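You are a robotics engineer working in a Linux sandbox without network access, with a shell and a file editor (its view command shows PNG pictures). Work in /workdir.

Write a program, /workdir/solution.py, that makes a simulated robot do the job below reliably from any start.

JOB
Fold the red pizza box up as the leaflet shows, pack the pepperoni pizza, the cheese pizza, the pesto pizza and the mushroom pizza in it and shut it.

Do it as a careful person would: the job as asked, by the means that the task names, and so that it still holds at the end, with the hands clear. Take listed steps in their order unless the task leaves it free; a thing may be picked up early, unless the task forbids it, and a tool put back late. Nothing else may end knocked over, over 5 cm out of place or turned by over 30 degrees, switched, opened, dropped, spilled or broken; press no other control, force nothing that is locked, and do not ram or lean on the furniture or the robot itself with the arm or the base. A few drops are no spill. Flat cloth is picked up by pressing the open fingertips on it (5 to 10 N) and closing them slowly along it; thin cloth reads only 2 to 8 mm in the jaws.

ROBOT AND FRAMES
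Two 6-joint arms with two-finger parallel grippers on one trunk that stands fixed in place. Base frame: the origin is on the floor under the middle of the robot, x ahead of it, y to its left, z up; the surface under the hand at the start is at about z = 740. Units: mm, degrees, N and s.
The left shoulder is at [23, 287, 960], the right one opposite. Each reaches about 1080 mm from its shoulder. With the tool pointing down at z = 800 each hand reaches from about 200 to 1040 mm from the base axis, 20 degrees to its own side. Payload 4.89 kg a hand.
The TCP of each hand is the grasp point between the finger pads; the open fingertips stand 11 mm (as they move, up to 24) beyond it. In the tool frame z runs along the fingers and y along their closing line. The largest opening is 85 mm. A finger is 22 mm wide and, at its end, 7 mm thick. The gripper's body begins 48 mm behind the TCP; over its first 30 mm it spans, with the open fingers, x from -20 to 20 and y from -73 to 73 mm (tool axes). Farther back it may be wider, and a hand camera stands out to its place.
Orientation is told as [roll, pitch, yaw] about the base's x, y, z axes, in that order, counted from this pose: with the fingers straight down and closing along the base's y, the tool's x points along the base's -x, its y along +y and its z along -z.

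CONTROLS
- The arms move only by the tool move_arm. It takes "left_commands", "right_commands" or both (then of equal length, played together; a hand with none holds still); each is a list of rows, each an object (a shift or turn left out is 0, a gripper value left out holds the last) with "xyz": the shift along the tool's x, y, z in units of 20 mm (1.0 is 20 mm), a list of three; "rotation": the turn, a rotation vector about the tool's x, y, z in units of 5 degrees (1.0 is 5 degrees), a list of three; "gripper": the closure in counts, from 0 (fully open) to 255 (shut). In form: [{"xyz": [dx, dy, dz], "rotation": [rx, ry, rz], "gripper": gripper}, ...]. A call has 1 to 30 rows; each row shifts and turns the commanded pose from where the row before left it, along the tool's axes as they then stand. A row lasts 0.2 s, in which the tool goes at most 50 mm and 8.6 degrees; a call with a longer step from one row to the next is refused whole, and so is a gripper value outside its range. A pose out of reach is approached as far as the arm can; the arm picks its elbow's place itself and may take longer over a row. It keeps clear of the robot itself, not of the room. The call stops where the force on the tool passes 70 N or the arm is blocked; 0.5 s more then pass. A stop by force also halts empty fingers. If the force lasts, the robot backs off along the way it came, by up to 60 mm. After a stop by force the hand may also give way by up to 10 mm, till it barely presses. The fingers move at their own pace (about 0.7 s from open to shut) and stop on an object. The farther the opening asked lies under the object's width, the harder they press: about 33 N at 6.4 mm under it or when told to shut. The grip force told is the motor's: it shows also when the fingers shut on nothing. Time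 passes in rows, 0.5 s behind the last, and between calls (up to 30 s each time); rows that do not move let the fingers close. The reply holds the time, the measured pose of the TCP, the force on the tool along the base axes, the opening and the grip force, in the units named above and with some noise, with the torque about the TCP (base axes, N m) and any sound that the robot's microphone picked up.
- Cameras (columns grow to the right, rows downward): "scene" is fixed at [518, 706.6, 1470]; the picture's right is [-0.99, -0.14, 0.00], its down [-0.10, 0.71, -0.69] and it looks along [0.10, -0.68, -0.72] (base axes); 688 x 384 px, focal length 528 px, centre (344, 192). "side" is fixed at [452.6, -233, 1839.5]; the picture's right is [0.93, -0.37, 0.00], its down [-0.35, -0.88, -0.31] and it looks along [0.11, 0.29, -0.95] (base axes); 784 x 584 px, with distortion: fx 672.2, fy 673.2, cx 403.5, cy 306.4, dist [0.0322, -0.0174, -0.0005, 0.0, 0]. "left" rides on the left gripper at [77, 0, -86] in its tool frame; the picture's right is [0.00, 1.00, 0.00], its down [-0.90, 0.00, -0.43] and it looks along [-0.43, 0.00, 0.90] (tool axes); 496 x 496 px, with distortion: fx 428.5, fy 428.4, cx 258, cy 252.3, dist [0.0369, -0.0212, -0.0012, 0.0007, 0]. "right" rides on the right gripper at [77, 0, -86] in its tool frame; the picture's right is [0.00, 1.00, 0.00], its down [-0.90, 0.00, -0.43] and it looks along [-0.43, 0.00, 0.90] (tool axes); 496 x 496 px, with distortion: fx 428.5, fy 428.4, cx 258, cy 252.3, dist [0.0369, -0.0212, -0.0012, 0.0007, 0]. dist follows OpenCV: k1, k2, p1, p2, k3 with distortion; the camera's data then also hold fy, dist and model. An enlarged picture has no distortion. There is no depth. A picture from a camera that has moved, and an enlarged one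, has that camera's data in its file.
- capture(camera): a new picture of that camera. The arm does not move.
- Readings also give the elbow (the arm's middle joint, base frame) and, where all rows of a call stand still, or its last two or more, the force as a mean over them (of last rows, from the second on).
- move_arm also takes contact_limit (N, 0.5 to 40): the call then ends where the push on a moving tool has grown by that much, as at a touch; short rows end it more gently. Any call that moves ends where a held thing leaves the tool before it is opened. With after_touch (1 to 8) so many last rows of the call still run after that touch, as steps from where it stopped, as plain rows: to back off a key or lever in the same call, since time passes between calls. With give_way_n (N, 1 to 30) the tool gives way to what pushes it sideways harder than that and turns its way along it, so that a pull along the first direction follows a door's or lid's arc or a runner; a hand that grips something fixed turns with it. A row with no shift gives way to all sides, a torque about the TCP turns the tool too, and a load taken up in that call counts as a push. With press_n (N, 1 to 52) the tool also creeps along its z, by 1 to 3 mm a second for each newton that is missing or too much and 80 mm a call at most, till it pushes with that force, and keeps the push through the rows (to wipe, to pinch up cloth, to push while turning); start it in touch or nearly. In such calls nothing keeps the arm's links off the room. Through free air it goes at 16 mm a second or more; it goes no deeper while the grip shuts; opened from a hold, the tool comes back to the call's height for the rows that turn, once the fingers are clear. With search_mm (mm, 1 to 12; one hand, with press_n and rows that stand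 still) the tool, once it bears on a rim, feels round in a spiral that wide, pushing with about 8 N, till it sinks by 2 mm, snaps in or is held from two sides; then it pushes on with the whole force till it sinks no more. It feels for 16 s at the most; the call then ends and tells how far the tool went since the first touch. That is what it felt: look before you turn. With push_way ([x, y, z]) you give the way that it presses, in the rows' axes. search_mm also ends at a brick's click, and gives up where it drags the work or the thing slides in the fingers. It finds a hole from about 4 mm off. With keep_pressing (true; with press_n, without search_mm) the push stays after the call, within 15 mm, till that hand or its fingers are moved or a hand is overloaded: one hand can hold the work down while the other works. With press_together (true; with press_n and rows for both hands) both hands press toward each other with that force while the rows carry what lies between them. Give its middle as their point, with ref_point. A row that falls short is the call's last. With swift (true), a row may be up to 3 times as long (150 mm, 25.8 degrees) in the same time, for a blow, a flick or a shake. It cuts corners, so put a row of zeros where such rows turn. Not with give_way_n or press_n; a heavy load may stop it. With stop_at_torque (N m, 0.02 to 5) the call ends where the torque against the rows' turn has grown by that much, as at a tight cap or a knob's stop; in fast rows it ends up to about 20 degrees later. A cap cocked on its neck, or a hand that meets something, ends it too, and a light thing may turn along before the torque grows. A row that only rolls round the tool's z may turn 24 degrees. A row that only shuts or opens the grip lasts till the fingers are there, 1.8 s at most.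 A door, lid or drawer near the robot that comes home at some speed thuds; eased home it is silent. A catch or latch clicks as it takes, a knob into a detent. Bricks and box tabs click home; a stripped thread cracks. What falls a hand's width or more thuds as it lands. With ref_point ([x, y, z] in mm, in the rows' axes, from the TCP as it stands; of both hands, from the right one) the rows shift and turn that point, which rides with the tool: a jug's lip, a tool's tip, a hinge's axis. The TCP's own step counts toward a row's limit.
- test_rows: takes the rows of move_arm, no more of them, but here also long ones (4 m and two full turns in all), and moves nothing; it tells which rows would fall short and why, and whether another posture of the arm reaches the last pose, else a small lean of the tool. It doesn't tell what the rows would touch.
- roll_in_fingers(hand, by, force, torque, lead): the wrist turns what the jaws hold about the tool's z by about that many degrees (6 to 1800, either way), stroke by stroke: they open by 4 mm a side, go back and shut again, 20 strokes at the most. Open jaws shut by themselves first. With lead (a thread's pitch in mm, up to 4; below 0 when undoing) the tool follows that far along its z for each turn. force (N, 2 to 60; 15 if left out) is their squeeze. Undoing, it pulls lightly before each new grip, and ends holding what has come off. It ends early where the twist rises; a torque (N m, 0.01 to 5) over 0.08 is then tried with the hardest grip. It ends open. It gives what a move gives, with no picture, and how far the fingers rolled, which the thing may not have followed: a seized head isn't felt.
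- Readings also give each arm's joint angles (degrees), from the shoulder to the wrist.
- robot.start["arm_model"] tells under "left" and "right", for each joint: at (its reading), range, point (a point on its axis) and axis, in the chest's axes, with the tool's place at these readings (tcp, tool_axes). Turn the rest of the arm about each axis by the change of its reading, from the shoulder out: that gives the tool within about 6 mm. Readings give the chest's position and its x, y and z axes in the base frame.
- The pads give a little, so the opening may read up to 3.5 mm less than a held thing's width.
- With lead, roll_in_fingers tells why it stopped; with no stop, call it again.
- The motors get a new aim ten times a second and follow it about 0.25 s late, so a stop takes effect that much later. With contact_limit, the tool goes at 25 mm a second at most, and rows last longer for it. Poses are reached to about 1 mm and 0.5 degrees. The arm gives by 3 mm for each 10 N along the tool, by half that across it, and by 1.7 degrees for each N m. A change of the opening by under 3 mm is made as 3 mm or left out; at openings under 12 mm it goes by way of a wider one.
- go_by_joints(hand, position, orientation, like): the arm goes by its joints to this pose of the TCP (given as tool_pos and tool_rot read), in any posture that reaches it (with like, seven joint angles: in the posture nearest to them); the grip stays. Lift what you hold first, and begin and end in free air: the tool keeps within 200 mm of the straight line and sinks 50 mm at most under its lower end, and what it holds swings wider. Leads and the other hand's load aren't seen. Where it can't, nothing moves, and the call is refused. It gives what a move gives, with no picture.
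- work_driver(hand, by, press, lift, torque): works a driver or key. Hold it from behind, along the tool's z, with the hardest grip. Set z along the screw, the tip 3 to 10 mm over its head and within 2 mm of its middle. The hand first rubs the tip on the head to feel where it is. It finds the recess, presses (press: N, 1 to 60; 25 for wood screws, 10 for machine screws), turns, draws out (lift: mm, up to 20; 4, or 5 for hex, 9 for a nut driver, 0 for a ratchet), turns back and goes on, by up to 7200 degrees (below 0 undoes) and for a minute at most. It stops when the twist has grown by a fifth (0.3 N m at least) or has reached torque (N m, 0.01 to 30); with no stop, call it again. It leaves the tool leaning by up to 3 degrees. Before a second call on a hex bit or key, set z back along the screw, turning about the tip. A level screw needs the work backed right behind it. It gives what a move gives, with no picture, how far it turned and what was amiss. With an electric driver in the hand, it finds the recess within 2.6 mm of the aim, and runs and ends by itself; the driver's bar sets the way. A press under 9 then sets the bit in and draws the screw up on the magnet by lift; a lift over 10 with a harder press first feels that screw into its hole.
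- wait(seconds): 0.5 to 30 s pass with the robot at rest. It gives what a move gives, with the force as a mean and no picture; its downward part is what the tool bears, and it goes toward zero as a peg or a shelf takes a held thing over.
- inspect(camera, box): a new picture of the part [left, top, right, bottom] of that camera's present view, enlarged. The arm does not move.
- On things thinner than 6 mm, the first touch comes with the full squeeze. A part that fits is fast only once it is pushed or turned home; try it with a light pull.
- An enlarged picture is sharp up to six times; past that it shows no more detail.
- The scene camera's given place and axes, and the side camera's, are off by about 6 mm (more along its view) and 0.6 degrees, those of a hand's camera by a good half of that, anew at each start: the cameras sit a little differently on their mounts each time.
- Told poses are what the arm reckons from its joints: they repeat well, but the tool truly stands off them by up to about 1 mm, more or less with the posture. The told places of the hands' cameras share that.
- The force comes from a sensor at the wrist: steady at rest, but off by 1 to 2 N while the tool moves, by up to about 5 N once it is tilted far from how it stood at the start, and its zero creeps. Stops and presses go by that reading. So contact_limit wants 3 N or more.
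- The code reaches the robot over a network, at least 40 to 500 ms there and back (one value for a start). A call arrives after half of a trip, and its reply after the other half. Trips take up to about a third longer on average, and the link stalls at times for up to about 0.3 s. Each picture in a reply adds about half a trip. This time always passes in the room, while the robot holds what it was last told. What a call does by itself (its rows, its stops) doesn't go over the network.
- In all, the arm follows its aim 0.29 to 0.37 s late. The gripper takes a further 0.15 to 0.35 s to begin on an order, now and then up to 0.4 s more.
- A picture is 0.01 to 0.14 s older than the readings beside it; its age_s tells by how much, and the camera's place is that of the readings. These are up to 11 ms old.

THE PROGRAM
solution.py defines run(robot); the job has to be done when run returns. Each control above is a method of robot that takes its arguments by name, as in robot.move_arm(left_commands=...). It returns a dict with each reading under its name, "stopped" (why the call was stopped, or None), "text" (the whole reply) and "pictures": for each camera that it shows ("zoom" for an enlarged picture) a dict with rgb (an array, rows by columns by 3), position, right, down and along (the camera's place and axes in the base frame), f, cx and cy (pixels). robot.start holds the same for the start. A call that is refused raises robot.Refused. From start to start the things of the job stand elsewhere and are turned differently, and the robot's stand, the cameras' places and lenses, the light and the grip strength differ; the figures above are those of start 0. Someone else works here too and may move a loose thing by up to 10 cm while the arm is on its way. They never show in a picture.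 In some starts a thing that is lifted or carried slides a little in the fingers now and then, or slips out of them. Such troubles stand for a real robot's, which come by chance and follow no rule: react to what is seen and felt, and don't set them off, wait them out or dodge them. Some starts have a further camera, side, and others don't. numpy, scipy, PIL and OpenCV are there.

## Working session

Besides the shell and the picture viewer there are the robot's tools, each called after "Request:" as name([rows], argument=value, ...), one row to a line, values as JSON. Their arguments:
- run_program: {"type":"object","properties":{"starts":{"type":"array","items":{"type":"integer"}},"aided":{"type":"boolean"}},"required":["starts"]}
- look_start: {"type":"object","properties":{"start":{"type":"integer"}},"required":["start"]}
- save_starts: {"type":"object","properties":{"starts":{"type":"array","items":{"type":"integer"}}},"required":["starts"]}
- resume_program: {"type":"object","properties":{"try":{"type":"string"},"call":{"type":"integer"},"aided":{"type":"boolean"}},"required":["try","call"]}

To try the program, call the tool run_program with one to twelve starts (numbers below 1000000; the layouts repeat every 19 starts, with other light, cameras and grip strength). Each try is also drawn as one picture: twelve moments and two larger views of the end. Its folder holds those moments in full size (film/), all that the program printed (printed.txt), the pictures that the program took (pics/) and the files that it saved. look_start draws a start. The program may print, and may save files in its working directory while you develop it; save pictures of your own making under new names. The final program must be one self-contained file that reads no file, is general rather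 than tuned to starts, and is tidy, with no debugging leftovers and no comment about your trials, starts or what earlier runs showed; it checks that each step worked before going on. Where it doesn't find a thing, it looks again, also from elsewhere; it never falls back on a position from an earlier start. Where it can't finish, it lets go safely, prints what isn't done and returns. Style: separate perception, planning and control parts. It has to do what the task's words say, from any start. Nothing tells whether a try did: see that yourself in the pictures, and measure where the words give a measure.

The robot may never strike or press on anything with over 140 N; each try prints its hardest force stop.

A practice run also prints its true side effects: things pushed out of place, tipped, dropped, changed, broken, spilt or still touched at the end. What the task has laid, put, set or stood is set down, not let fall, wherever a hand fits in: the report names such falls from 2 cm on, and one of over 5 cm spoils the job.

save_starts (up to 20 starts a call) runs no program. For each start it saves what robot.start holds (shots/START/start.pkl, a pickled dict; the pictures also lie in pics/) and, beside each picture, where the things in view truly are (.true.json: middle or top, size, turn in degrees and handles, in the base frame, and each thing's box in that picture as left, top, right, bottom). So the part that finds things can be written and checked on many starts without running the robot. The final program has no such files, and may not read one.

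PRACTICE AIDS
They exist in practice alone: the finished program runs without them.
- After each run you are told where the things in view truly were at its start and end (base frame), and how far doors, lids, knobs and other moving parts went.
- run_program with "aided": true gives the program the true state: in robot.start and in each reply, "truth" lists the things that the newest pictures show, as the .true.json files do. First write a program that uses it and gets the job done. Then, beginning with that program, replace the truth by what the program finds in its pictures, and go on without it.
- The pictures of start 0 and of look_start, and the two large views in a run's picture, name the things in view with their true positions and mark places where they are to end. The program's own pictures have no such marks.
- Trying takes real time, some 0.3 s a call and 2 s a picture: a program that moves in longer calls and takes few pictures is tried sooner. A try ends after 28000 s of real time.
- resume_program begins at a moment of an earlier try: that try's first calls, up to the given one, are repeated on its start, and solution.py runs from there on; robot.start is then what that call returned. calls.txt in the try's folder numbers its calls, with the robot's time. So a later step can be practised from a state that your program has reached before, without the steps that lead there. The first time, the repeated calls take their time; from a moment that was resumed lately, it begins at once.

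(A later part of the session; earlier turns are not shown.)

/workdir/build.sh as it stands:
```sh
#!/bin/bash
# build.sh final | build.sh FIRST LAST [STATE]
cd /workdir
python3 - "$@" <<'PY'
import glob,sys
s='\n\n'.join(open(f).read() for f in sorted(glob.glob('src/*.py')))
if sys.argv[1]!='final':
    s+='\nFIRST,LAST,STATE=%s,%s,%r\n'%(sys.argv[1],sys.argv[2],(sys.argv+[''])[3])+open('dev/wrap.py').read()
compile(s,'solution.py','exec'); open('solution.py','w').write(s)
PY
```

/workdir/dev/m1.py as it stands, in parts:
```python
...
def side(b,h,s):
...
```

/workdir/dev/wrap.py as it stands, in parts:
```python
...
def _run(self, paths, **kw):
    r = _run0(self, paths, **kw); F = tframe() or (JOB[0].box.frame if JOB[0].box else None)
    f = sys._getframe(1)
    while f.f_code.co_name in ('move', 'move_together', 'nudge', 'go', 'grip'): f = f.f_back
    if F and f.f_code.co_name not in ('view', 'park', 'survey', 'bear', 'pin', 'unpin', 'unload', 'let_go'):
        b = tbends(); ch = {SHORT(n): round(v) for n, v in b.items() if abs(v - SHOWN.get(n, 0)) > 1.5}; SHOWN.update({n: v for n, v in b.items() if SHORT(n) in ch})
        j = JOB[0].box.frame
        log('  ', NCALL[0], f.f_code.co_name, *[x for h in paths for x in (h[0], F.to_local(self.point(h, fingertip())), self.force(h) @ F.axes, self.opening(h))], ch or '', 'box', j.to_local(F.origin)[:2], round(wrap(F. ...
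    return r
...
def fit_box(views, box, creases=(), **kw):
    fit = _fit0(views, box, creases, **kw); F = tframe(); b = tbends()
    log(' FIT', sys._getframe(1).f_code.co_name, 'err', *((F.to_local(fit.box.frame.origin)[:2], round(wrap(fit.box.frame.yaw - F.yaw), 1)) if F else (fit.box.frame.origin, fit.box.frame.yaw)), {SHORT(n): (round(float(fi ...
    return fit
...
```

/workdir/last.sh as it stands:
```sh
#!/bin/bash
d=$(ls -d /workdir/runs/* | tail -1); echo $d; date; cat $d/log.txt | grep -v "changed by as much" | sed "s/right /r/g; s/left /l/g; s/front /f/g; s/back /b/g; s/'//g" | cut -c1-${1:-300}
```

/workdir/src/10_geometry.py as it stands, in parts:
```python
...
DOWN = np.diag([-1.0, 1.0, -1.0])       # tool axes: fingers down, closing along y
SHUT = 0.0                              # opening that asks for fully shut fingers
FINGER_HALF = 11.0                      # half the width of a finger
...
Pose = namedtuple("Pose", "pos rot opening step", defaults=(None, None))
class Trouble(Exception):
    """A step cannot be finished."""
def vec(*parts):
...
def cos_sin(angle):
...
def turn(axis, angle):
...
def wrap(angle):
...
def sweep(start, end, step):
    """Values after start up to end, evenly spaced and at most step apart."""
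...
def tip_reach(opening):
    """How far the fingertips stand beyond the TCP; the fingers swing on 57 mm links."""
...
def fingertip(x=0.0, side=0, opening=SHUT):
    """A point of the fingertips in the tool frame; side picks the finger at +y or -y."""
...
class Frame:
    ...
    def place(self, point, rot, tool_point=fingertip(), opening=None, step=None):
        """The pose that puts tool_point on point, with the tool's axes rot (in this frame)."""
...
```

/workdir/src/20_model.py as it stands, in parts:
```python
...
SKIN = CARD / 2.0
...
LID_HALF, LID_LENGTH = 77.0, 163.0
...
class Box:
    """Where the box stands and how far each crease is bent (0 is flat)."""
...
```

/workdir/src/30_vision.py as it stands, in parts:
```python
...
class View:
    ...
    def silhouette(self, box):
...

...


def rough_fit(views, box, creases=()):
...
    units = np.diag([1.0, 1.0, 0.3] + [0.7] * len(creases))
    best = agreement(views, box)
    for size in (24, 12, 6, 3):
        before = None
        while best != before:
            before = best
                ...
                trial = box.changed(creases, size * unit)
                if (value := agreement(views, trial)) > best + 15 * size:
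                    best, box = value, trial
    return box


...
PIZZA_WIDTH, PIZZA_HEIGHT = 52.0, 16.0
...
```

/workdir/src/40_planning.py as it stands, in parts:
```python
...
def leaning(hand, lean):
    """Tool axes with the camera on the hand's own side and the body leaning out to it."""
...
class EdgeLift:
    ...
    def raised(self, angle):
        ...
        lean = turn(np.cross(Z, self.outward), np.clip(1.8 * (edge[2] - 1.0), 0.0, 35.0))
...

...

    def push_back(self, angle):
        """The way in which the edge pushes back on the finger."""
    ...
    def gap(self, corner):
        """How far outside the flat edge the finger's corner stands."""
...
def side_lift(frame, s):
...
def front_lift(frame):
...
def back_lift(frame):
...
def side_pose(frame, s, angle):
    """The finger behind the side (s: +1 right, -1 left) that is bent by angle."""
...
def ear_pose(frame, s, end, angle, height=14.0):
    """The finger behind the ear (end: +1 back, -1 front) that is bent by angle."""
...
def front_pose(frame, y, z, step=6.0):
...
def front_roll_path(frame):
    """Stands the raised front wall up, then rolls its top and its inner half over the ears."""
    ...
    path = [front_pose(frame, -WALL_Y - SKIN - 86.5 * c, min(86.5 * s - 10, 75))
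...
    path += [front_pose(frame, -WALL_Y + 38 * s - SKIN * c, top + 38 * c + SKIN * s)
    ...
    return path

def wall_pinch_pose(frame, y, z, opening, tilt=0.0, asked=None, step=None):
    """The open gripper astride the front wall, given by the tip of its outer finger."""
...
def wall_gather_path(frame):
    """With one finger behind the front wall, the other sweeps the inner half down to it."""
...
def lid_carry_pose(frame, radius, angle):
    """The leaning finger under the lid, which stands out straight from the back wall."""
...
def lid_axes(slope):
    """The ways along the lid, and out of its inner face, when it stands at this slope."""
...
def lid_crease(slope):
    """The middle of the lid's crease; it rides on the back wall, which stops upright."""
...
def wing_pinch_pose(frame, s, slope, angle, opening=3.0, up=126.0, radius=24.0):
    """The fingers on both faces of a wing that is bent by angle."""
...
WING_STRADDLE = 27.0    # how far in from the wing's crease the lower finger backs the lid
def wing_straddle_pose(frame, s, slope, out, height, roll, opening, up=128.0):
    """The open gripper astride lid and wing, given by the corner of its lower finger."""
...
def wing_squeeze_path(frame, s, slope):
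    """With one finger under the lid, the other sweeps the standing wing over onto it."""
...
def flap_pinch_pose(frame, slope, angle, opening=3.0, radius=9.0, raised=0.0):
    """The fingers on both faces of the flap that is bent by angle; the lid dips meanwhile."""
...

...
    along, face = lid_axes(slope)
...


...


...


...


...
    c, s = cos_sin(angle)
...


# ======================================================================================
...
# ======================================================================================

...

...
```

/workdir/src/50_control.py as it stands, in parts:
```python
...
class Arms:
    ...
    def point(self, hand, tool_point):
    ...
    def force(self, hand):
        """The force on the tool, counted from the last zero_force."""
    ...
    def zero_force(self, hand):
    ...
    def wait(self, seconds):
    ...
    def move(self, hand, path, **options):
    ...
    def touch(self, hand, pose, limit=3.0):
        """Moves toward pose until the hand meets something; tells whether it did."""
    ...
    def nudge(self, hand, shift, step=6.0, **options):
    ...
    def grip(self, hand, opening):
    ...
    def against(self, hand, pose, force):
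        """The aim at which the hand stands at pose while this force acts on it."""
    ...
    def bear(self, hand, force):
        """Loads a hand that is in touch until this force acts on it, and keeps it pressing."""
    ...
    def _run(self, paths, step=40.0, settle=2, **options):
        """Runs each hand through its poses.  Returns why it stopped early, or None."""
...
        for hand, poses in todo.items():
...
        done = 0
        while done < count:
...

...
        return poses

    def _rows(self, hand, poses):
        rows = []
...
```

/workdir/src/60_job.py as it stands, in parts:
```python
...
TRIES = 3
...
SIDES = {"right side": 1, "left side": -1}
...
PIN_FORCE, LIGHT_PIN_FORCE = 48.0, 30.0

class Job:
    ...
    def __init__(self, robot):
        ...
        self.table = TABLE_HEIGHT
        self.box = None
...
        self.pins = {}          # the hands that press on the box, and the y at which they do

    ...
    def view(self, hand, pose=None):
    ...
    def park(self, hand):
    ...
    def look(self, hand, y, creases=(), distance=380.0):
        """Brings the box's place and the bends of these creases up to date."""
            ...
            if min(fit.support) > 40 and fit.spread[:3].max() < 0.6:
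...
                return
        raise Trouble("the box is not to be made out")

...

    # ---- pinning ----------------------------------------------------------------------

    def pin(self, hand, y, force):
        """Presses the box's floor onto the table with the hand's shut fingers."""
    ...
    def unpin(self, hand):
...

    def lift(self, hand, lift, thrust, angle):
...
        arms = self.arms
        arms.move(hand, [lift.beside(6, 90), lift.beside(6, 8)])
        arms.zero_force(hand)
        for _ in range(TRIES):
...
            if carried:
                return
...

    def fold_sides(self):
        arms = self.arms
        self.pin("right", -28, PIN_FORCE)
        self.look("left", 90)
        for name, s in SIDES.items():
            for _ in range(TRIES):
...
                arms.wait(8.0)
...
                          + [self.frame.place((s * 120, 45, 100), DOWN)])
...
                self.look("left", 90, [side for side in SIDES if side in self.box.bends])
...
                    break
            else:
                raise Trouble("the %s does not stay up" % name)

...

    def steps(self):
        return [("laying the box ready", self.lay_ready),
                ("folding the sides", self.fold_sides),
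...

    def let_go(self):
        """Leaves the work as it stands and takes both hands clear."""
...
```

```bash
cd /workdir; ./last.sh | cut -c1-170
```

```text
/workdir/runs/046_start0
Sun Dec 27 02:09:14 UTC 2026
STEP 0 laying the box ready call 0 t 0.0 [496.4  99.7 740. ] -105.3
 FIT learn_seat err [ 0.2 -1. ] 0.1  spread [0.1 0.1 0. ] [120, 138, 208, 149, 135, 189] [-0.5  1.3  1.5 -0.   0.2 -0.4]
   17 slide l [-125.5  148.1   58.4] [0.1 0.5 0.1] 0.0  box [-0.1  1. ] -0.0
   18 slide r [ 103.8 -155.7   58.2] [-1.   0.2  0.2] 0.0  box [-0.2  1. ] -0.1
 FIT slide err [ 0.7 -0.4] 0.4  spread [0.2 0.2 0.1] [40] 
   20 slide l [-125.5  147.8    9.9] [-0.8  0.3  0.2] 0.0 r [ 103.9 -155.3   10.6] [-0.7  0.   0.4] 0.0  box [-0.2  1. ] -0.1
   21 touch l [-125.7  148.4   -0.4] [0.  0.  1.6] 0.0  box [-0.2  1. ] -0.1
   22 touch r [ 103.5 -155.     0. ] [-1.1 -0.6  1.2] 0.0  box [-0.2  1. ] -0.1
   23 slide l [-105.9  137.8   -0.2] [-3.   1.4  4.6] 0.0 r [  92.2 -144.8   -0.3] [ 2.7 -3.7  6.9] 0.0  box [-0.2  1. ] -0.1
   26 slide l [-198.2 -122.7   -0.4] [-2.1  2.9  6.3] 0.0 r [139.2 -55.4   0.1] [ 1.5 -3.7  6.1] 0.0  box [-31.1 126.3] 38.8
   27 slide l [-206.3 -130.1    1.7] [ 0.4  0.4 -0.1] 0.0 r [146.4 -52.1   2. ] [-0.4 -0.6 -1. ] 0.0  box [85.4  6.6] -66.5
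   28 slide l [-206.4 -130.2  147.8] [-0.4 -0.4  0.8] 0.0 r [146.5 -52.1 147.9] [-0.8 -0.3  0.3] 0.0  box [85.4  6.6] -66.5
 FIT learn_seat err [-1.2 -0. ] 0.3  spread [0.1 0.1 0. ] [94, 77, 216, 67, 152, 251] [ 0.1  1.7 -4.7 -0.2 -0.4  0.1]
 FIT learn_seat err [-0.5 -0.5] 0.2  spread [0.1 0.1 0. ] [122, 156, 209, 134, 137, 182] [-0.2  0.9  1.4 -0.1  0.1 -0.4]
 FIT learn_seat err [-0.5 -0.4] 0.2  spread [0.1 0.1 0. ] [111, 159, 209, 134, 137, 183] [-0.7  1.1  1.6 -0.1  0.2 -0.4]
   71 slide l [-127.4  147.9   57.7] [ 0.4  0.3 -0.2] 0.0  box [0.5 0.4] -0.2
   72 slide r [ 102.8 -155.3   58.3] [-0.3  1.  -0.2] 0.0  box [0.5 0.4] -0.2
 FIT slide err [-0.1 -0.1] 0.4  spread [0.3 0.2 0.1] [39] 
   74 slide l [-127.1  148.9    9.3] [-0.2  0.2  0.1] 0.0 r [ 102.9 -154.9    9.8] [-0.7  0.8 -0.1] 0.0  box [0.5 0.4] -0.2
   75 touch l [-127.2  148.6    0. ] [-0.4 -0.9  2. ] 0.0  box [0.5 0.4] -0.2
   76 touch r [ 103.  -154.9   -0.2] [-0.6 -0.1  0.6] 0.0  box [0.5 0.4] -0.2
   77 slide l [-107.8  138.9   -0.3] [-2.2  1.   4.1] 0.0 r [  91.1 -142.9   -0.2] [ 1.6 -2.9  5.9] 0.0  box [0.5 0.4] -0.2
   79 slide l [-105.3  138.8   -0.3] [-3.8  3.1  6.4] 0.0 r [ 138.  -104.8    0. ] [-3.6  0.1  5.8] 0.0  box [  3.8 -47.3] 56.2
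   80 slide l [-115.2  141.1    1.7] [ 0.6 -0.3  0. ] 0.0 r [ 145.6 -108.9    2.1] [-0.1  1.   0.4] 0.0  box [-27.  -15.8] -10.1
   81 slide l [-116.   141.6  147.4] [-0.9  0.2  0.5] 0.0 r [ 145.3 -108.6  147.8] [-0.6  0.5 -0.1] 0.0  box [-27.  -15.8] -10.1
 FIT learn_seat err [0.  0.8] -0.0  spread [0.1 0.1 0. ] [135, 167, 202, 146, 139, 141] [ 0.4  2.1 -3.9 -0.2 -0.5  0.2]
 FIT learn_seat err [-0.6 -0.1] 0.0  spread [0.1 0.1 0. ] [124, 149, 249, 139, 153, 151] [-0.5  1.   1.2 -0.1  0.2 -0.4]
 FIT learn_seat err [-0.6 -0. ] -0.0  spread [0.1 0.1 0. ] [126, 148, 251, 139, 150, 153] [-0.2  0.8  1.4 -0.1  0.1 -0.4]
   124 slide l [126.9 148.6  58.5] [-0.2 -0.2  0.1] 0.0  box [0.5 0. ] -0.0
   125 slide r [-103.8 -154.    58.3] [-0.2  1.1 -0.2] 0.0  box [0.6 0. ] 0.0
 FIT slide err [-0.2  0.3] -0.2  spread [0.2 0.2 0.1] [52] 
   127 slide l [127.3 148.3  10.2] [0.1 0.8 0.2] 0.0 r [-103.6 -153.9    9.8] [0.1 0.8 0.3] 0.0  box [0.6 0. ] 0.0
   128 touch l [127.5 148.1  -0.5] [0.2 0.2 2.8] 0.0  box [0.6 0. ] 0.0
   129 touch r [-103.2 -153.7    0. ] [-0.9  0.7  1.4] 0.0  box [0.6 0. ] 0.0
   130 slide l [105.8 138.8  -0.2] [ 1.1 -0.5  2.3] 0.0 r [ -92.4 -143.    -0.1] [-2.8 -2.   5.7] 0.0  box [0.6 0. ] 0.0
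   132 slide l [106.9 139.5  -0.2] [ 0.7 -1.1  3.4] 0.0 r [ -89.5 -142.3    0. ] [-3.7 -0.5  6.3] 0.0  box [-6.1 24. ] 10.0
   133 slide l [116.9 144.3   2.2] [-0.6  0.7  0. ] 0.0 r [ -95.6 -147.3    1.6] [ 0.1  0.7 -0.3] 0.0  box [-1.6 -1. ] 0.0
   134 slide l [117.1 144.6 148.5] [-1.1  0.   0.5] 0.0 r [ -95.9 -147.7  147.8] [-0.4  0.7  0.3] 0.0  box [-1.6 -1. ] 0.0
 FIT learn_seat err [0.1 0.8] -0.3  spread [0.  0.1 0. ] [132, 143, 197, 154, 149, 178] [ 0.9  1.7 -4.1 -0.2 -0.5  0.2]
 FIT learn_seat err [-0.7 -0. ] -0.3  spread [0.1 0.1 0. ] [130, 134, 238, 143, 140, 175] [ 0.   0.6  1.2 -0.1  0.1 -0.4]
STEP 1 folding the sides call 160 t 342.1 [580.8  99.  740. ] 0.0
   161 pin r [ -1.3 -19.1  14.7] [-0.   2.3 -0.2] 0.0  box [0.7 0. ] 0.3
   162 touch r [ -1.2 -19.6   9.3] [0.5 0.2 1.2] 0.0  box [1.1 0.4] 0.1
   163 bear r [ -1.3 -19.7   8.8] [-3.1  7.7 57.4] 0.0  box [1.3 0.4] -0.1
   164 bear r [ -1.3 -19.7   8.8] [-0.2  1.2 45.2] 0.0  box [1.3 0.4] -0.1
   165 bear r [ -1.3 -19.6   8.7] [-0.8 -2.4 47.1] 0.0  box [1.3 0.4] -0.1
   166 bear r [ -1.3 -19.7   8.8] [-1.3  0.1 49.4] 0.0  box [1.3 0.4] -0.1
   167 bear r [ -1.3 -19.7   8.7] [ 0.7  0.9 48.5] 0.0  box [1.3 0.4] -0.1
 FIT look err [-1.2 -0.9] -0.1  spread [0.1 0.2 0. ] [181] 
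   170 lift l [139.  -12.3  10.3] [-0.3 -0.4 -0.5] 0.0  box [1.2 0.9] 0.1
   171 lift l [138.7 -12.5   1.4] [0.1 0.2 0.5] 0.0  box [1.2 0.9] 0.1
   172 lift l [133.4 -12.    1.5] [16.9 -1.3  0.3] 0.0  box [0.8 0.7] 0.3
   173 lift l [133.5 -11.5   1.5] [16.8 -0.9  0.4] 0.0  box [0.6 0.7] 0.1
   174 lift l [112.3 -11.2  29. ] [15.5  0.3 10.1] 0.0 {rs: 57} box [0.2 0.7] 0.3
   176 fold_sides l [65.7 43.6 23.3] [ 3.  -0.1 10.8] 0.0 {rbe: -17, rs: 142, rfe: -17} box [-0.2  0.7] 0.3
   178 fold_sides l [120.2  43.7 102.9] [-0.4  0.7  0.2] 0.0 {rbe: -9, rs: 85, rfe: -9} box [-0.2  0.7] 0.3
 FIT look err [-0.9 -0.2] 0.0 {rs: (np.float64(89.0), 85.3)} spread [0.1 0.2 0.  0.3] [149] 
   181 lift l [-140.1  -10.     9.2] [0.1 0.2 0.7] 0.0  box [0.9 0.2] -0.0
   182 lift l [-140.6  -10.1    0. ] [-0.3 -0.2 -0.4] 0.0  box [0.9 0.2] -0.0
   183 lift l [-133.3  -10.4    1.1] [-11.1   1.5   1.3] 0.0  box [1.3 0.2] -0.0
   184 lift l [-133.1  -10.3    1.1] [-16.8   0.7   2.6] 0.0  box [1.3 0.2] -0.0
   185 lift l [-112.   -10.8   29.1] [-19.    0.5  15.5] 0.0 {ls: 56} box [2.7 0.4] -0.4
   187 fold_sides l [-65.9  44.1  22. ] [-3.7  0.5 11.2] 0.0 {lbe: -21, ls: 144, lfe: -21} box [2.7 0.4] -0.4
   189 fold_sides l [-123.2   44.4  101.1] [-1.   0.2 -0.1] 0.0 {lbe: -11, ls: 86, lfe: -11} box [2.7 0.4] -0.4
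 FIT look err [-1.5 -0.8] -0.1 {rs: (np.float64(88.0), 85.2), ls: (np.float64(89.8), 85.9)} spread [0.5 0.2 0.1 0.7 1. ] [101] 
STEP 2 folding the ears call 191 t 437.9 [581.6  99.4 740. ] -0.3
   192 bear r [ -1.  -19.5   8.6] [ 2.3 -1.9 25.6] 0.0  box [1.5 0.8] 0.1
   193 bear r [ -1.  -19.6   8.6] [ 0.8 -0.4 29.1] 0.0  box [1.5 0.8] 0.1
   194 bear r [ -1.  -19.5   8.7] [ 0.7 -0.1 29.9] 0.0  box [1.5 0.8] 0.1
   195 fold_ear l [-109.2  101.9   15.1] [ 0.1 -0.1 -0.2] 0.0  box [1.5 0.8] 0.1
   196 fold_ear l [-56.2  62.8  15.5] [-0.5  1.2 -0.5] 0.0 {lbe: 151, ls: 82} box [1.7 0.4] -0.0
   198 fold_ear l [-57.7 105.5 101.2] [-1.1  0.4 -0.3] 0.0 {lbe: 90} box [1.5 0.4] -0.0
   199 fold_ear l [-109.   101.9   14.9] [ 0.4  0.4 -0.2] 0.0  box [1.5 0.4] -0.0
   200 fold_ear l [-56.2  62.1  15.5] [-0.4 -0.1 -0.3] 0.0 {lbe: 151} box [1.5 0.4] -0.0
   202 fold_ear l [-57.2 105.2 101. ] [-1.4  0.3 -0.2] 0.0 {lbe: 90} box [1.5 0.4] -0.0
   203 fold_ear l [-108.9  101.8   15.5] [-0.4 -0.2 -0.1] 0.0  box [1.5 0.4] -0.0
   204 fold_ear l [-55.3  62.   15.3] [-0.4  0.6 -0.1] 0.0 {lbe: 150} box [1.5 0.4] -0.0
   206 fold_ear l [-57.2 105.4 101.3] [-1.1  0.1  0.1] 0.0 {lbe: 90} box [1.5 0.4] -0.0
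   207 let_go l [-57.2 105.5 278. ] [-1.1  0.1  0.3] 0.0  box [1.5 0.4] -0.0
   208 unload r [ -0.8 -17.2  21.6] [-0.3 -0.4 -0.5] 0.0  box [1.3 0.4] -0.0
   209 unpin r [  -0.7 -142.   206.5] [-0.8 -0.5 -0.1] 0.0  box [1.3 0.4] -0.0
   211 let_go r [ -97.5 -429.   337.2] [ 0.2 -1.3  0.3] 0.0  box [1.2 0.5] -0.0
```

```bash
cd /workdir; python3 - <<'EOF'
p='src/50_control.py'; s=open(p).read()
a=s.index('        todo = {hand: self._fill_in'); b=s.index('        done = 0')
s=s[:a]+'''        todo = self._fill_in(paths, step)
        for hand, poses in todo.items():
            poses += [poses[-1] if poses else self.aim[hand]] * settle
        count = len(poses)
'''+s[b:]
a=s.index('    @staticmethod\n    def _fill_in'); b=s.index('    def _rows')
s=s[:a]+'''    def _fill_in(self, paths, step):
        """Cuts paths of equal length into poses one row apart, keeping the hands in step."""
        poses = {hand: [] for hand in paths}
        starts = [self.aim[hand] for hand in paths]
        for goals in zip(*paths.values()):
            legs = [(goal.pos - start.pos, Rotation.from_matrix(start.rot.T @ goal.rot).as_rotvec())
                    for start, goal in zip(starts, goals)]
            count = max(max(np.linalg.norm(shift) / (goal.step or step), np.degrees(np.linalg.norm(swing)) / 7.0)
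                        for goal, (shift, swing) in zip(goals, legs))
            for hand, start, goal, (shift, swing) in zip(paths, starts, goals, legs):
                poses[hand] += [Pose(start.pos + part * shift,
                                     start.rot @ Rotation.from_rotvec(part * swing).as_matrix(), goal.opening)
                                for part in sweep(0.0, 1.0, 1.0 / max(count, 1.0))]
            starts = goals
        return poses

'''+s[b:]
open(p,'w').write(s)

p='src/30_vision.py'; s=open(p).read()
a=s.index('def rough_fit'); b=s.index('    units = np.diag')
s=s[:a]+'''def agreement(views, box):
    """By how many pixels the box covers more card than bare table."""
    masks = [view.silhouette(box) for view in views]
    return sum(int(view.card[mask].sum()) - int(view.table[mask].sum()) for view, mask in zip(views, masks))


def rough_fit(views, box, creases=()):
    """Walks the box's place and the named creases to where it agrees best with the views."""
'''+s[b:].replace('score(box)','agreement(views, box)').replace('score(trial)','agreement(views, trial)')
open(p,'w').write(s)

p='src/40_planning.py'; s=open(p).read()
s=s.replace('''        under = np.interp(edge[2], (12.0, 32.0), (1.0, 7.0))
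        return self.frame.place(edge, lean @ self.rot, self.corner - under * Z, SHUT, 4.0)
''','''        return self.frame.place(edge, lean @ self.rot, self.corner - Z, SHUT, 4.0)

    def left_off(self, angle):
        """The finger drawn straight out from the raised edge."""
        pose = self.raised(angle)
        return pose._replace(pos=pose.pos + 14.0 * self.push_back(angle))
''')
s=s.replace("for c, s in map(cos_sin, (50, 60, 70, 80, 90))]","for c, s in map(cos_sin, range(20, 91, 10))]")
s+='''

def lid_push_pose(frame, slope, up, off=SKIN):
    """The leaning finger on the lid's outer face, this far up from the lid's crease."""
    along, face = lid_axes(slope)
    rot = leaning("left", 45)
    corner = FINGER_HALF * np.clip(5.0 * (rot.T @ face)[0], -1.0, 1.0)
    return frame.place(lid_crease(slope) + up * along - off * face, rot, fingertip(corner), SHUT)


def back_stop_pose(frame, y, z):
    return frame.place((0, y, z), leaning("left", 20), fingertip(-FINGER_HALF), SHUT)


def front_hold_pose(frame, y, z):
    return frame.place((0, y, z), leaning("right", 18), opening=SHUT)


def lid_press_pose(frame, gap, up, opening, tilt=8.0, off=0.0):
    """The open gripper's rear finger on the lid, which stands gap degrees short of level."""
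    along, face = lid_axes(180.0 - gap)
    return frame.place(lid_crease(90.0) + up * along - (SKIN + off) * face, turn(X, tilt) @ DOWN,
                       fingertip(0, 1, opening), opening)


def flap_tuck_pose(frame, gap, angle, inward=0.0, opening=50.0, radius=18.0):
    """The front finger bends the flap in to angle while the rear one keeps the lid down."""
    along, face = lid_axes(180.0 - gap)
    c, s = cos_sin(angle)
    out, below = radius * c + SKIN * s, radius * s - SKIN * c
    tilt = np.degrees(np.arcsin((below + SKIN) / opening)) - gap
    return frame.place(lid_crease(90.0) + (LID_LENGTH + out) * along + below * face + inward * Y,
                       turn(X, tilt) @ DOWN, fingertip(0, -1, opening), opening)


# ======================================================================================
# Planning: the pizzas
# ======================================================================================

PLACES = {"pepperoni": (31, 33), "cheese": (-31, 33), "pesto": (31, -29), "mushroom": (-31, -29)}
PICK_OPENING, HOLD_OPENING, FREE_OPENING = 68.0, 49.0, 64.0
GRIP_DEPTH = 13.0       # how far below a pizza's top the fingertips reach


def pizza_pose(top, yaw, above=0.0, opening=None, step=None):
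    """The fingers round a pizza whose top's middle is this far above top."""
    return Pose(top + (above - GRIP_DEPTH + tip_reach(PIZZA_WIDTH)) * Z, turn(Z, yaw) @ DOWN, opening, step)


def plan_grip(top, others, tall, liked):
    """The yaw near liked that leaves both fingers most room; tall(points) tells of rims."""
    def cost(yaw):
        axes = turn(Z, yaw)
        fingers = top + vec(*[(x, s * y, 0) for s in (1, -1) for x in (-11, 0, 11) for y in (34, 42)]) @ axes.T
        room = min([np.linalg.norm((fingers - other)[:, :2], axis=1).min() - PIZZA_WIDTH / 2
                    for other in others] + [tall(fingers), 12.0])
        return abs(yaw - liked) / 30.0 - room

    return min(liked + np.arange(-90.0, 90.0, 10.0), key=cost)
'''
open(p,'w').write(s)

p='src/60_job.py'; s=open(p).read()
s=s.replace('''        self.box = None
''','''        self.box = None
        self.views = []         # the views of the last look at the box
''')
s=s.replace('''                self.box = fit.box
                return
''','''                self.box, self.views = fit.box, views
                return
''')
s=s.replace('''    # ---- pinning''','''    def looks_bent(self, crease, unbent):
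        """Whether the last look shows the crease as it is noted rather than at unbent."""
        other = Box(self.frame, {**self.box.bends, crease: unbent})
        return agreement(self.views, self.box) >= agreement(self.views, other)

    # ---- pinning''')
a=s.index('    def lift(self'); b=s.index('    def steps(self')
s=s[:a]+'''    def lift(self, hand, lift, thrust, angle):
        """Raises a flat panel by its edge so far that it keeps standing off the table."""
        arms = self.arms
        arms.move(hand, [lift.beside(6, 90), lift.beside(6, 8)])
        arms.zero_force(hand)
        for _ in range(TRIES):
            arms.touch(hand, lift.beside(6, -4))
            arms.move(hand, [arms.against(hand, lift.raised(0), 6.0 * lift.push_back(0) + Z)])
            felt = arms.force(hand) @ lift.push_back(0) > 2.0
            lift.edge = lift.edge + (lift.gap(arms.point(hand, lift.corner)) if felt else -3.0) * lift.outward
            arms.move(hand, [arms.against(hand, lift.raised(a), thrust * lift.push_back(a) + (a == 0) * Z)
                             for a in (0, 0, 0, *sweep(0, angle, 4.0))], settle=0)
            carried = arms.force(hand) @ lift.push_back(angle) > 0.3 * thrust
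            arms.move(hand, [lift.left_off(angle)], settle=0)
            if carried:
                return
            arms.move(hand, [lift.beside(8, lift.length), lift.beside(6, 8)])
            thrust *= 1.25

    def fold_sides(self):
        arms = self.arms
        self.pin("right", -28, PIN_FORCE)
        self.look("left", 90)
        for name, s in SIDES.items():
            for _ in range(TRIES):
                self.lift("left", side_lift(self.frame, s), 16.0, 55)
                beside = [self.frame.place((s * 128, y, z), DOWN, fingertip(s * FINGER_HALF))
                          for y, z in ((10, 45), (45, 10))]
                arms.move("left", beside + [side_pose(self.frame, s, a) for a in sweep(22, 159, 6)])
                arms.wait(8.0)
                arms.move("left", [side_pose(self.frame, s, a) for a in sweep(159, 70, 8)]
                          + [self.frame.place((s * 120, 45, 100), DOWN)])
                ears = [name.replace("side", ear) for ear in ("back ear", "front ear")]
                self.box.bends.update({name: 87.0, **dict.fromkeys(ears, EAR_FLARE)})
                self.look("left", 90, [side for side in SIDES if side in self.box.bends])
                if self.box.bends[name] > 75.0:
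                    break
            else:
                raise Trouble("the %s does not stay up" % name)

    def fold_ears(self, hand, end):
        """Bends both ears at one end in so far that they spring back to square."""
        todo = {side.replace("side", "back ear" if end > 0 else "front ear"): s for side, s in SIDES.items()}
        for _ in range(TRIES):
            for name, s in todo.items():
                self.arms.move(hand, [ear_pose(self.frame, s, end, -30, height) for height in (100, 14)]
                               + [ear_pose(self.frame, s, end, a) for a in sweep(-30, 153, 8)])
                self.arms.wait(8.0)
                self.arms.move(hand, [ear_pose(self.frame, s, end, a) for a in sweep(153, 75, 10)]
                               + [ear_pose(self.frame, s, end, 75, 100)])
                self.box.bends[name] = 90.0
            self.look(hand, 85 * end, list(SIDES))
            todo = {name: s for name, s in todo.items() if not self.looks_bent(name, EAR_FLARE)}
            if not todo:
                return
        raise Trouble("an ear does not stay in")

    def fold_back_ears(self):
        self.arms.bear("right", LIGHT_PIN_FORCE * Z)
        self.fold_ears("left", 1)

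    def fold_front_ears(self):
        self.unpin("right")
        self.look("left", 60, list(SIDES))
        self.pin("left", 28, LIGHT_PIN_FORCE)
        self.look("right", -85, list(SIDES))
        self.fold_ears("right", -1)

    def roll_front_wall(self):
        arms = self.arms
        arms.bear("left", PIN_FORCE * Z)
        for _ in range(TRIES):
            self.lift("right", front_lift(self.frame), 12.0, 55)
            arms.move("right", [front_pose(self.frame, -180, 55, 20.0), front_pose(self.frame, -180, 18, 20.0)]
                      + front_roll_path(self.frame))
            arms.wait(5.0)
            arms.move("right", [front_pose(self.frame, y, z, 10.0) for y, z in ((-35, 40), (-45, 70), (-60, 110))])
            self.box.bends.update({"front wall": 70.0, "wall top": 45.0, "inner wall": 55.0})
            self.look("right", -85, ["front wall", *SIDES])
            if self.box.bends["front wall"] > 40.0:
                return
        raise Trouble("the front wall does not stay up")

    def lock_front_wall(self):
        """Pinches the wall's halves together over the ears and presses its tabs home."""
        arms, frame = self.arms, self.frame
        arms.bear("left", LIGHT_PIN_FORCE * Z)
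        arms.clicks = 0
        for _ in range(TRIES):
            arms.move("right", [wall_pinch_pose(frame, -125, z, 70, 25) for z in (100, 28)])
            arms.move("right", [wall_pinch_pose(frame, y, z, 70, 25, step=6.0) for y, z in ((-105, 30), (-88, 33))])
            arms.move("right", [wall_pinch_pose(frame, -88, 34, w, 25) for w in (62, 54, 46, 40, 37)])
            arms.move("right", wall_gather_path(frame))
            for z, opening, asked in ((7, 25, 25), (8, 19, 17), (9.5, 15, 11), (11, 11, SHUT), (12, 9.7, SHUT),
                                      (9, 9.7, SHUT)):
                arms.move("right", [wall_pinch_pose(frame, -87.5, z, opening, asked=asked)], settle=4)
            arms.grip("right", 30.0)
            arms.nudge("right", 90.0 * Z, 40.0)
            for x in (0, -45, 45):
                self.press_wall_top(x)
                if arms.clicks >= 2:
                    self.box.bends.update(dict.fromkeys(["front wall", "wall top", "inner wall", *SIDES], 90.0))
                    return
        raise Trouble("the front wall's tabs did not click home")

    def press_wall_top(self, x):
        above, top = (self.frame.place((x, -81.5, z), DOWN, opening=SHUT) for z in (70, 43.5))
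        self.arms.move("right", [above, top._replace(pos=top.pos + 7 * Z)])
        self.arms.move("right", [self.arms.against("right", top, force * Z) for force in range(4, 29, 4)])
        self.arms.move("right", [top._replace(step=6.0), above])

    def look_at_lid(self, creases=()):
        self.look("left", 140, ["back wall", "lid", *SIDES, *creases], 450.0)
        return self.box.bends["back wall"] + self.box.bends["lid"]

    def raise_back_wall(self):
        """Creases the back wall by the lid, which is left standing out at a slope."""
        arms = self.arms
        self.park("right")
        self.unpin("left")
        self.look("right", 0, list(SIDES), 420.0)
        self.pin("right", 60, PIN_FORCE)
        slope = self.look_at_lid()
        for _ in range(TRIES + 1):
            if slope < 8.0:
                self.lift("left", back_lift(self.frame), 8.0, 54)
                arms.move("left", [self.frame.place((-150, 170, 200), DOWN)])
                self.box.bends["back wall"] = 20.0
            else:
                arms.move("left", [lid_carry_pose(self.frame, r, a) for r, a in ((300, 50), (280, 20), (260, 5), (215, 5))])
                arms.move("left", [lid_carry_pose(self.frame, 215, a) for a in (*sweep(5, 84, 6), 88, 92, 96, 100)])
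                arms.wait(6.0)
                arms.move("left", [lid_carry_pose(self.frame, 215, a) for a in sweep(100, 36, 8)]
                          + [lid_carry_pose(self.frame, 280, 36), lid_carry_pose(self.frame, 330, 55)])
                self.box.bends["back wall"] = 42.0
            slope = self.look_at_lid()
            if slope > 34.0:
                arms.bear("right", LIGHT_PIN_FORCE * Z)
                return
        raise Trouble("the back wall does not stay up")

    def behind_lid(self, x):
        return self.frame.place((x, 330, 260), turn(X, -45) @ DOWN)

    def fold_wing(self, name, s):
        """Rolls the wing up between the fingers, then squeezes it over onto the lid."""
        arms = self.arms
        slope = self.look_at_lid([wing for wing in WINGS if wing in self.box.bends])
        for _ in range(TRIES + 1):
            frame, bend = self.frame, self.box.bends.get(name, 0.0)
            arms.move("left", [self.behind_lid(100 * s)], settle=0)
            if bend < 35.0:
                arms.move("left", [wing_pinch_pose(frame, s, slope, 0, 70, up) for up in (230, 124)])
                arms.move("left", [wing_pinch_pose(frame, s, slope, 0)], settle=6)
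                if arms.opening("left") > 1.0:
                    arms.move("left", [wing_pinch_pose(frame, s, slope, a) for a in sweep(0, 100, 7)])
                    arms.wait(3.0)
                    arms.move("left", [wing_pinch_pose(frame, s, slope, a) for a in sweep(100, 58, 7)])
                    bend = 56.0
                arms.move("left", [wing_pinch_pose(frame, s, slope, bend, 24)], settle=4)
                arms.move("left", [wing_pinch_pose(frame, s, slope, bend, 24, 170),
                                   wing_pinch_pose(frame, s, slope, bend, 24, 190, 60)])
            else:
                def astride(out, height, roll, opening, up=128.0, raised=0.0):
                    return wing_straddle_pose(frame, s, slope + raised, out, height, roll, opening, up)

                def backing(roll, opening):
                    return astride(-WING_STRADDLE, -SKIN, roll, opening, raised=5.0)

                arms.move("left", [astride(30, -20, 40, 72, 190), astride(30, -20, 40, 72),
                                   astride(-WING_STRADDLE, -20, 40, 72)])
                arms.move("left", [backing(40, 72)])
                arms.move("left", wing_squeeze_path(frame, s, slope + 5.0))
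                for opening in (21, 16):
                    arms.move("left", [backing(90, opening)], settle=4)
                arms.wait(8.0)
                arms.move("left", [backing(90, opening) for opening in (20, 30, 40, 50, 50, 50)]
                          + [astride(-WING_STRADDLE, -10, 90, 66), astride(40, -10, 90, 66),
                             astride(40, -10, 90, 66, 200)])
                bend = 92.0
            arms.move("left", [self.behind_lid(100 * s)], settle=0)
            self.box.bends[name] = bend
            slope = self.look_at_lid([wing for wing in WINGS if wing in self.box.bends])
            if self.box.bends[name] > 80.0:
                return
        raise Trouble("the %s does not stay in" % name)

    def fold_wings(self):
        for name, s in WINGS.items():
            self.fold_wing(name, s)

    def fold_flap(self):
        """Creases the flap just enough to go in, so that it stays springy."""
        arms = self.arms
        for _ in range(TRIES):
            frame, slope = self.frame, self.box.bends["back wall"] + self.box.bends["lid"]
            arms.move("left", [self.behind_lid(0)] + [flap_pinch_pose(frame, slope, 0, 70, r) for r in (50, 9)])
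            arms.move("left", [flap_pinch_pose(frame, slope, 0)], settle=6)
            if arms.opening("left") > 1.0:
                arms.move("left", [flap_pinch_pose(frame, slope, a) for a in sweep(0, 100, 7)])
                arms.wait(3.0)
                arms.move("left", [flap_pinch_pose(frame, slope, a, raised=0.3 * (100 - a)) for a in sweep(100, 56, 7)]
                          + [flap_pinch_pose(frame, slope, 56, raised=5)])
                self.box.bends["flap"] = 56.0
            bend = self.box.bends.get("flap", 0.0)
            arms.move("left", [flap_pinch_pose(frame, slope, bend, 30, raised=bend / 11)], settle=4)
            arms.move("left", [flap_pinch_pose(frame, slope, bend, 30, 80, raised=bend / 11)])
            self.look_at_lid(["flap", *WINGS])
            if self.box.bends["flap"] > 35.0:
                return
        raise Trouble("the lid's flap does not stay bent")

'''+s[b:]
a=s.index('        return [("laying'); b=s.index('    def let_go')
s=s[:a]+'''        return [("laying the box ready", self.lay_ready),
                ("folding the sides", self.fold_sides),
                ("folding the back ears", self.fold_back_ears),
                ("folding the front ears", self.fold_front_ears),
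                ("rolling the front wall", self.roll_front_wall),
                ("locking the front wall", self.lock_front_wall),
                ("raising the back wall", self.raise_back_wall),
                ("folding the lid's wings", self.fold_wings),
                ("folding the lid's flap", self.fold_flap)]

'''+s[b:]
s=s.replace('PIN_FORCE, LIGHT','WINGS = {"left wing": -1, "right wing": 1}\nEAR_FLARE = -10.0       # how the ears stand once their side has been bent over\nPIN_FORCE, LIGHT',1)
open(p,'w').write(s)
p='dev/wrap.py'; s=open(p).read()
s=s.replace("(round(fit.box.bends[n], 1), b.get(n))","(round(float(fit.box.bends[n]), 1), b.get(n))")
s=s.replace("('view', 'park', 'survey')","('view', 'park', 'survey', 'bear', 'pin', 'unpin', 'unload', 'let_go')")
s=s.replace("'spread', fit.spread, fit.support","'sp', fit.spread, fit.support")
open(p,'w').write(s)
EOF
./build.sh 0 8
```

```text
(no output)
```

Request:
run_program(starts=[0], aided=true)

```text
start 0: the program crashed; ended at 280 s after 104 calls; force stops 1, the hardest at 70 N; side effects: pizza box is still touched; picture: runs/047_start0/film.png
truly, at the start (base frame, mm): red pizza box middle [496.0, 100.0, 741.0], turned -105.0 degrees; pepperoni pizza middle [626.0, -300.0, 753.0], turned 74.0 degrees; red pizza box inside top [498.0, 99.0, 743.0], turned -105.0 degrees; cheese pizza middle [650.0, -216.0, 753.0], turned 114.0 degrees; pesto pizza middle [541.0, -276.0, 753.0], turned 154.0 degrees; mushroom pizza middle [566.0, -191.0, 753.0], turned -166.0 degrees; red pizza box left back ear middle [626.0, 170.0, 741.0], turned to 0.0 degrees (shut 90.0, open 0.0); red pizza box back wall middle [600.0, 72.0, 741.0], turned to -0.0 degrees (shut 90.0, open 0.0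); red pizza box left lid wing middle [725.0, 133.0, 741.0], turned to 0.0 degrees (shut 90.0, open 0.0); red pizza box lid middle [698.0, 45.0, 741.0], turned to 0.0 degrees (shut 90.0, open 0.0); red pizza box left side middle [523.0, 198.0, 741.0], turned to 0.0 degrees (shut 90.0, open 0.0); red pizza box right back ear middle [572.0, -27.0, 741.0], turned to 0.0 degrees (shut 90.0, open 0.0); red pizza box right lid wing middle [676.0, -45.0, 741.0], turned to 0.0 degrees (shut 90.0, open 0.0); red pizza box lid flap middle [792.0, 19.0, 741.0], turned to 0.0 degrees (shut 90.0, open 0.0); red pizza box right side middle [469.0, 1.0, 741.0], turned to 0.0 degrees (shut 90.0, open 0.0); pizza project tray middle [596.0, -246.0, 748.0], turned 74.0 degrees
truly, at the end (base frame, mm): red pizza box middle [544.0, 91.0, 741.0], turned -1.0 degrees; pepperoni pizza middle [626.0, -300.0, 753.0], turned 74.0 degrees; red pizza box inside top [544.0, 92.0, 743.0], turned -1.0 degrees; cheese pizza middle [650.0, -216.0, 753.0], turned 114.0 degrees; pesto pizza middle [541.0, -276.0, 753.0], turned 154.0 degrees; mushroom pizza middle [566.0, -191.0, 753.0], turned -166.0 degrees; red pizza box front wall middle [543.0, -17.0, 742.0], turned to 0.1 degrees (shut 90.0, open 0.0); red pizza box left side middle [462.0, 92.0, 762.0], turned to 89.9 degrees (shut 90.0, open 0.0); red pizza box right side middle [626.0, 90.0, 762.0], turned to 87.3 degrees (shut 90.0, open 0.0); red pizza box wall top middle [542.0, -40.0, 742.0], turned to -0.0 degrees (shut 90.0, open 0.0); red pizza box right front ear middle [632.0, -18.0, 762.0], turned to -14.7 degrees (shut 90.0, open 0.0); red pizza box left front ear middle [450.0, -15.0, 762.0], turned to -25.9 degrees (shut 90.0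, open 0.0); red pizza box inner wall middle [542.0, -64.0, 742.0], turned to 0.0 degrees (shut 90.0, open 0.0); red pizza box back wall middle [545.0, 198.0, 742.0], turned to 0.3 degrees (shut 90.0, open 0.0); red pizza box left back ear middle [453.0, 196.0, 762.0], turned to -25.9 degrees (shut 90.0, open 0.0); red pizza box right back ear middle [633.0, 196.0, 761.0], turned to -14.7 degrees (shut 90.0, open 0.0)
truly, parts that move: red pizza box left back ear turns from 90 (shut) to 0 (open) degrees: 0 at the start, -50.2 to 0.2 on the way, -25.9 at the end; red pizza box back wall turns from 90 (shut) to 0 (open) degrees: -0 at the start, -0 to 0.3 on the way, 0.3 at the end; red pizza box left lid wing turns from 90 (shut) to 0 (open) degrees: 0 at the start, 0 to 0 on the way, 0 at the end; red pizza box lid turns from 90 (shut) to 0 (open) degrees: 0 at the start, 0 to 0 on the way, 0 at the end; red pizza box left side turns from 90 (shut) to 0 (open) degrees: 0 at the start, 0 to 151.9 on the way, 89.9 at the end; red pizza box right back ear turns from 90 (shut) to 0 (open) degrees: 0 at the start, -31.6 to 0.1 on the way, -14.7 at the end; red pizza box right lid wing turns from 90 (shut) to 0 (open) degrees: 0 at the start, 0 to 0 on the way, 0 at the end; red pizza box lid flap turns from 90 (shut) to 0 (open) degrees: 0 at the start, 0 to 0 on the way, 0 at the end
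Traceback (most recent call last):
  File "solution.py", line 1375, in run
    _main(spy)
    ~~~~~^^^^^
  File "solution.py", line 1293, in run
    step()
    ~~~~^^
  File "solution.py", line 1362, in g
    pickle.dump(({k: v for k, v in vars(self).items() if k not in ('arms', 'box')}, self.box and (self.frame.origin, self.frame.yaw, self.box.bends), {h: tuple(p) for h, p in self.arms.aim.items()}, self.arms.unloaded, NCALL[0]), open('state%d.pkl' % i, 'wb'))
    ~~~~~~~~~~~^^^^^^^^^^^^^^^^^^^^^^^^^^^^^^^^^^^^^^^^^^^^^^^^^^^^^^^^^^^^^^^^^^^^^^^^^^^^^^^^^^^^^^^^^^^^^^^^^^^^^^^^^^^^^^^^^^^^^^^^^^^^^^^^^^^^^^^^^^^^^^^^^^^^^^^^^^^^^^^^^^^^^^^^^^^^^^^^^^^^^^^^^^^^^^^^^^^^^^^^^^^^^^^^^^^^^^^^^^^^^^^^^^^^^^^^^^^^^^^^^^^^^
_pickle.PicklingError: Can't pickle <class '<run_path>.View'>: import of module '<run_path>' failed
```

```bash
cd /workdir; ./last.sh | grep -v ' slide \| touch ' | cut -c1-190
```

```text
/workdir/runs/047_start0
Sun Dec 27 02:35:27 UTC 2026
STEP 0 laying the box ready call 0 t 0.0 [496.4  99.7 740. ] -105.3
 FIT learn_seat err [ 0.3 -1. ] 0.1  sp [0.1 0.1 0. ] [117, 138, 208, 150, 135, 189] [-0.4  1.3  1.5 -0.   0.2 -0.4]
   # stopped in row 1 (rhand): the force on the tool passed its limit at 70 N (the readings are from after the stop); the commanded pose is now the measured one
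 FIT learn_seat err [0.1 1. ] -0.1  sp [0.1 0.1 0. ] [129, 142, 213, 150, 147, 178] [ 0.9  2.  -3.9 -0.2 -0.5  0.2]
 FIT learn_seat err [-0.6 -0. ] -0.1  sp [0.1 0.1 0. ] [129, 141, 237, 143, 135, 172] [ 0.  -0.3  1.1 -0.2  0.1 -0.4]
STEP 1 folding the sides call 54 t 120.9 [542.8  90.4 740. ] -0.5
 FIT look err [-1.  -0.5] -0.1  sp [0.1 0.2 0. ] [178] 
   62 lift l [137.8 -10.8   8. ] [ 0.3  0.  -0.1] 0.0  box [1.  0.5] 0.1
   64 lift l [133.3 -10.9  -0.1] [ 8.6 -1.1  1.4] 0.0  box [1.  0.5] 0.1
   65 lift l [117.9 -10.5  24.6] [20.7 -0.5 11.2] 0.0 {rs: 48} box [-0.6  0.5] 0.3
   66 lift l [123.3 -11.3  37.7] [ 0.7  0.7 -1.6] 0.0 {rs: 21} box [-0.6  0.5] 0.3
   68 fold_sides l [65.6 43.5 20.9] [ 3.7 -0.  13.8] 0.0 {rbe: -26, rs: 146, rfe: -26} box [-0.6  0.5] 0.3
   70 fold_sides l [120.7  42.3 100.3] [-1.2 -0.3  0.1] 0.0 {rbe: -15, rs: 87, rfe: -15} box [-0.6  0.7] 0.4
 FIT look err [-0.8 -0.6] -0.1 {rs: (91.2, 87.4)} sp [0.1 0.2 0.  0.3] [158] 
   73 lift l [-140.4  -11.2    7.6] [-0.3  0.3 -0.1] 0.0  box [0.8 0.6] 0.1
   75 lift l [-133.1  -10.3   -0.3] [-3.  -0.5  4.4] 0.0  box [0.8 0.6] 0.1
   76 lift l [-119.1  -10.    23.3] [-21.7  -2.1  13.3] 0.0 {ls: 46} box [2.6 0.4] -0.1
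   77 lift l [-123.3  -10.5   37. ] [-1.6 -1.3  1.8] 0.0 {ls: 19} box [2.6 0.4] -0.1
   79 fold_sides l [-65.7  45.7  14.2] [-0.5  0.   0.5] 0.0  box [2.6 0.4] -0.1
   81 fold_sides l [-123.4   45.   100. ] [-0.9 -0.7  1. ] 0.0  box [2.6 0.4] -0.1
 FIT look err [-0.7 -0.3] -0.2 {rs: (91.1, 87.4), ls: (19.3, 20.0)} sp [0.1 0.2 0.  0.3 3.5] [155] 
   84 lift l [-141.    -9.7    7.7] [ 0.  -0.6  0.4] 0.0  box [0.7 0.3] 0.2
   86 lift l [-132.8   -9.5   -0.2] [-1.5  0.1  2.4] 0.0  box [0.7 0.3] 0.2
   87 lift l [-110.6   -9.1   19.1] [-6.7 -3.3 -0.7] 0.0 {ls: 53} box [0.7 0.3] 0.2
   88 lift l [-119.8   -9.5   37.2] [-1.6 -1.6  1. ] 0.0 {ls: 24} box [0.7 0.3] 0.2
   89 lift l [-137.8   -8.9    7.5] [ 0.2 -0.1  0.5] 0.0  box [0.7 0.3] 0.2
   91 lift l [-130.1   -9.9   -0.3] [-4.4  0.5  4.3] 0.0  box [0.7 0.3] 0.2
   92 lift l [-108.1   -9.2   17.4] [-7.2 -2.  -0.9] 0.0 {ls: 54} box [0.7 0.3] 0.2
   93 lift l [-118.4  -10.    37.8] [-2.3 -1.4  0.9] 0.0 {ls: 27} box [0.7 0.3] 0.2
   94 lift l [-136.4  -10.2    8.3] [ 0.1 -0.2  0.2] 0.0  box [0.7 0.3] 0.2
   96 lift l [-129.3  -10.4   -0.3] [-2.8  0.1  3.6] 0.0  box [0.7 0.3] 0.2
   97 lift l [-107.6   -9.9   15.7] [-6.  -1.1  0.2] 0.0 {ls: 54} box [0.9 0.3] -0.0
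   98 lift l [-118.1  -10.9   37.4] [-1.8 -1.5  0.7] 0.0 {ls: 28} box [0.9 0.3] -0.0
   99 lift l [-136.2  -10.9    7.2] [ 0.2 -0.2  0.2] 0.0  box [0.9 0.3] -0.0
   100 fold_sides l [-65.6  43.9  19.9] [-10.6   0.9  18. ] 0.0 {lbe: -28, ls: 147, lfe: -28} box [0.9 0.5] -0.0
   102 fold_sides l [-122.5   43.    99.1] [-0.7  1.2  0.4] 0.0 {lbe: -26, ls: 90, lfe: -26} box [1.1 0.5] -0.2
 FIT look err [-0.7 -0.7] 0.1 {rs: (90.9, 87.3), ls: (93.6, 89.9)} sp [0.3 0.2 0.1 0.5 1.1] [112] 
STEP 2 folding the bears call 104 t 279.9 [543.8  90.8 740. ] -0.7
```

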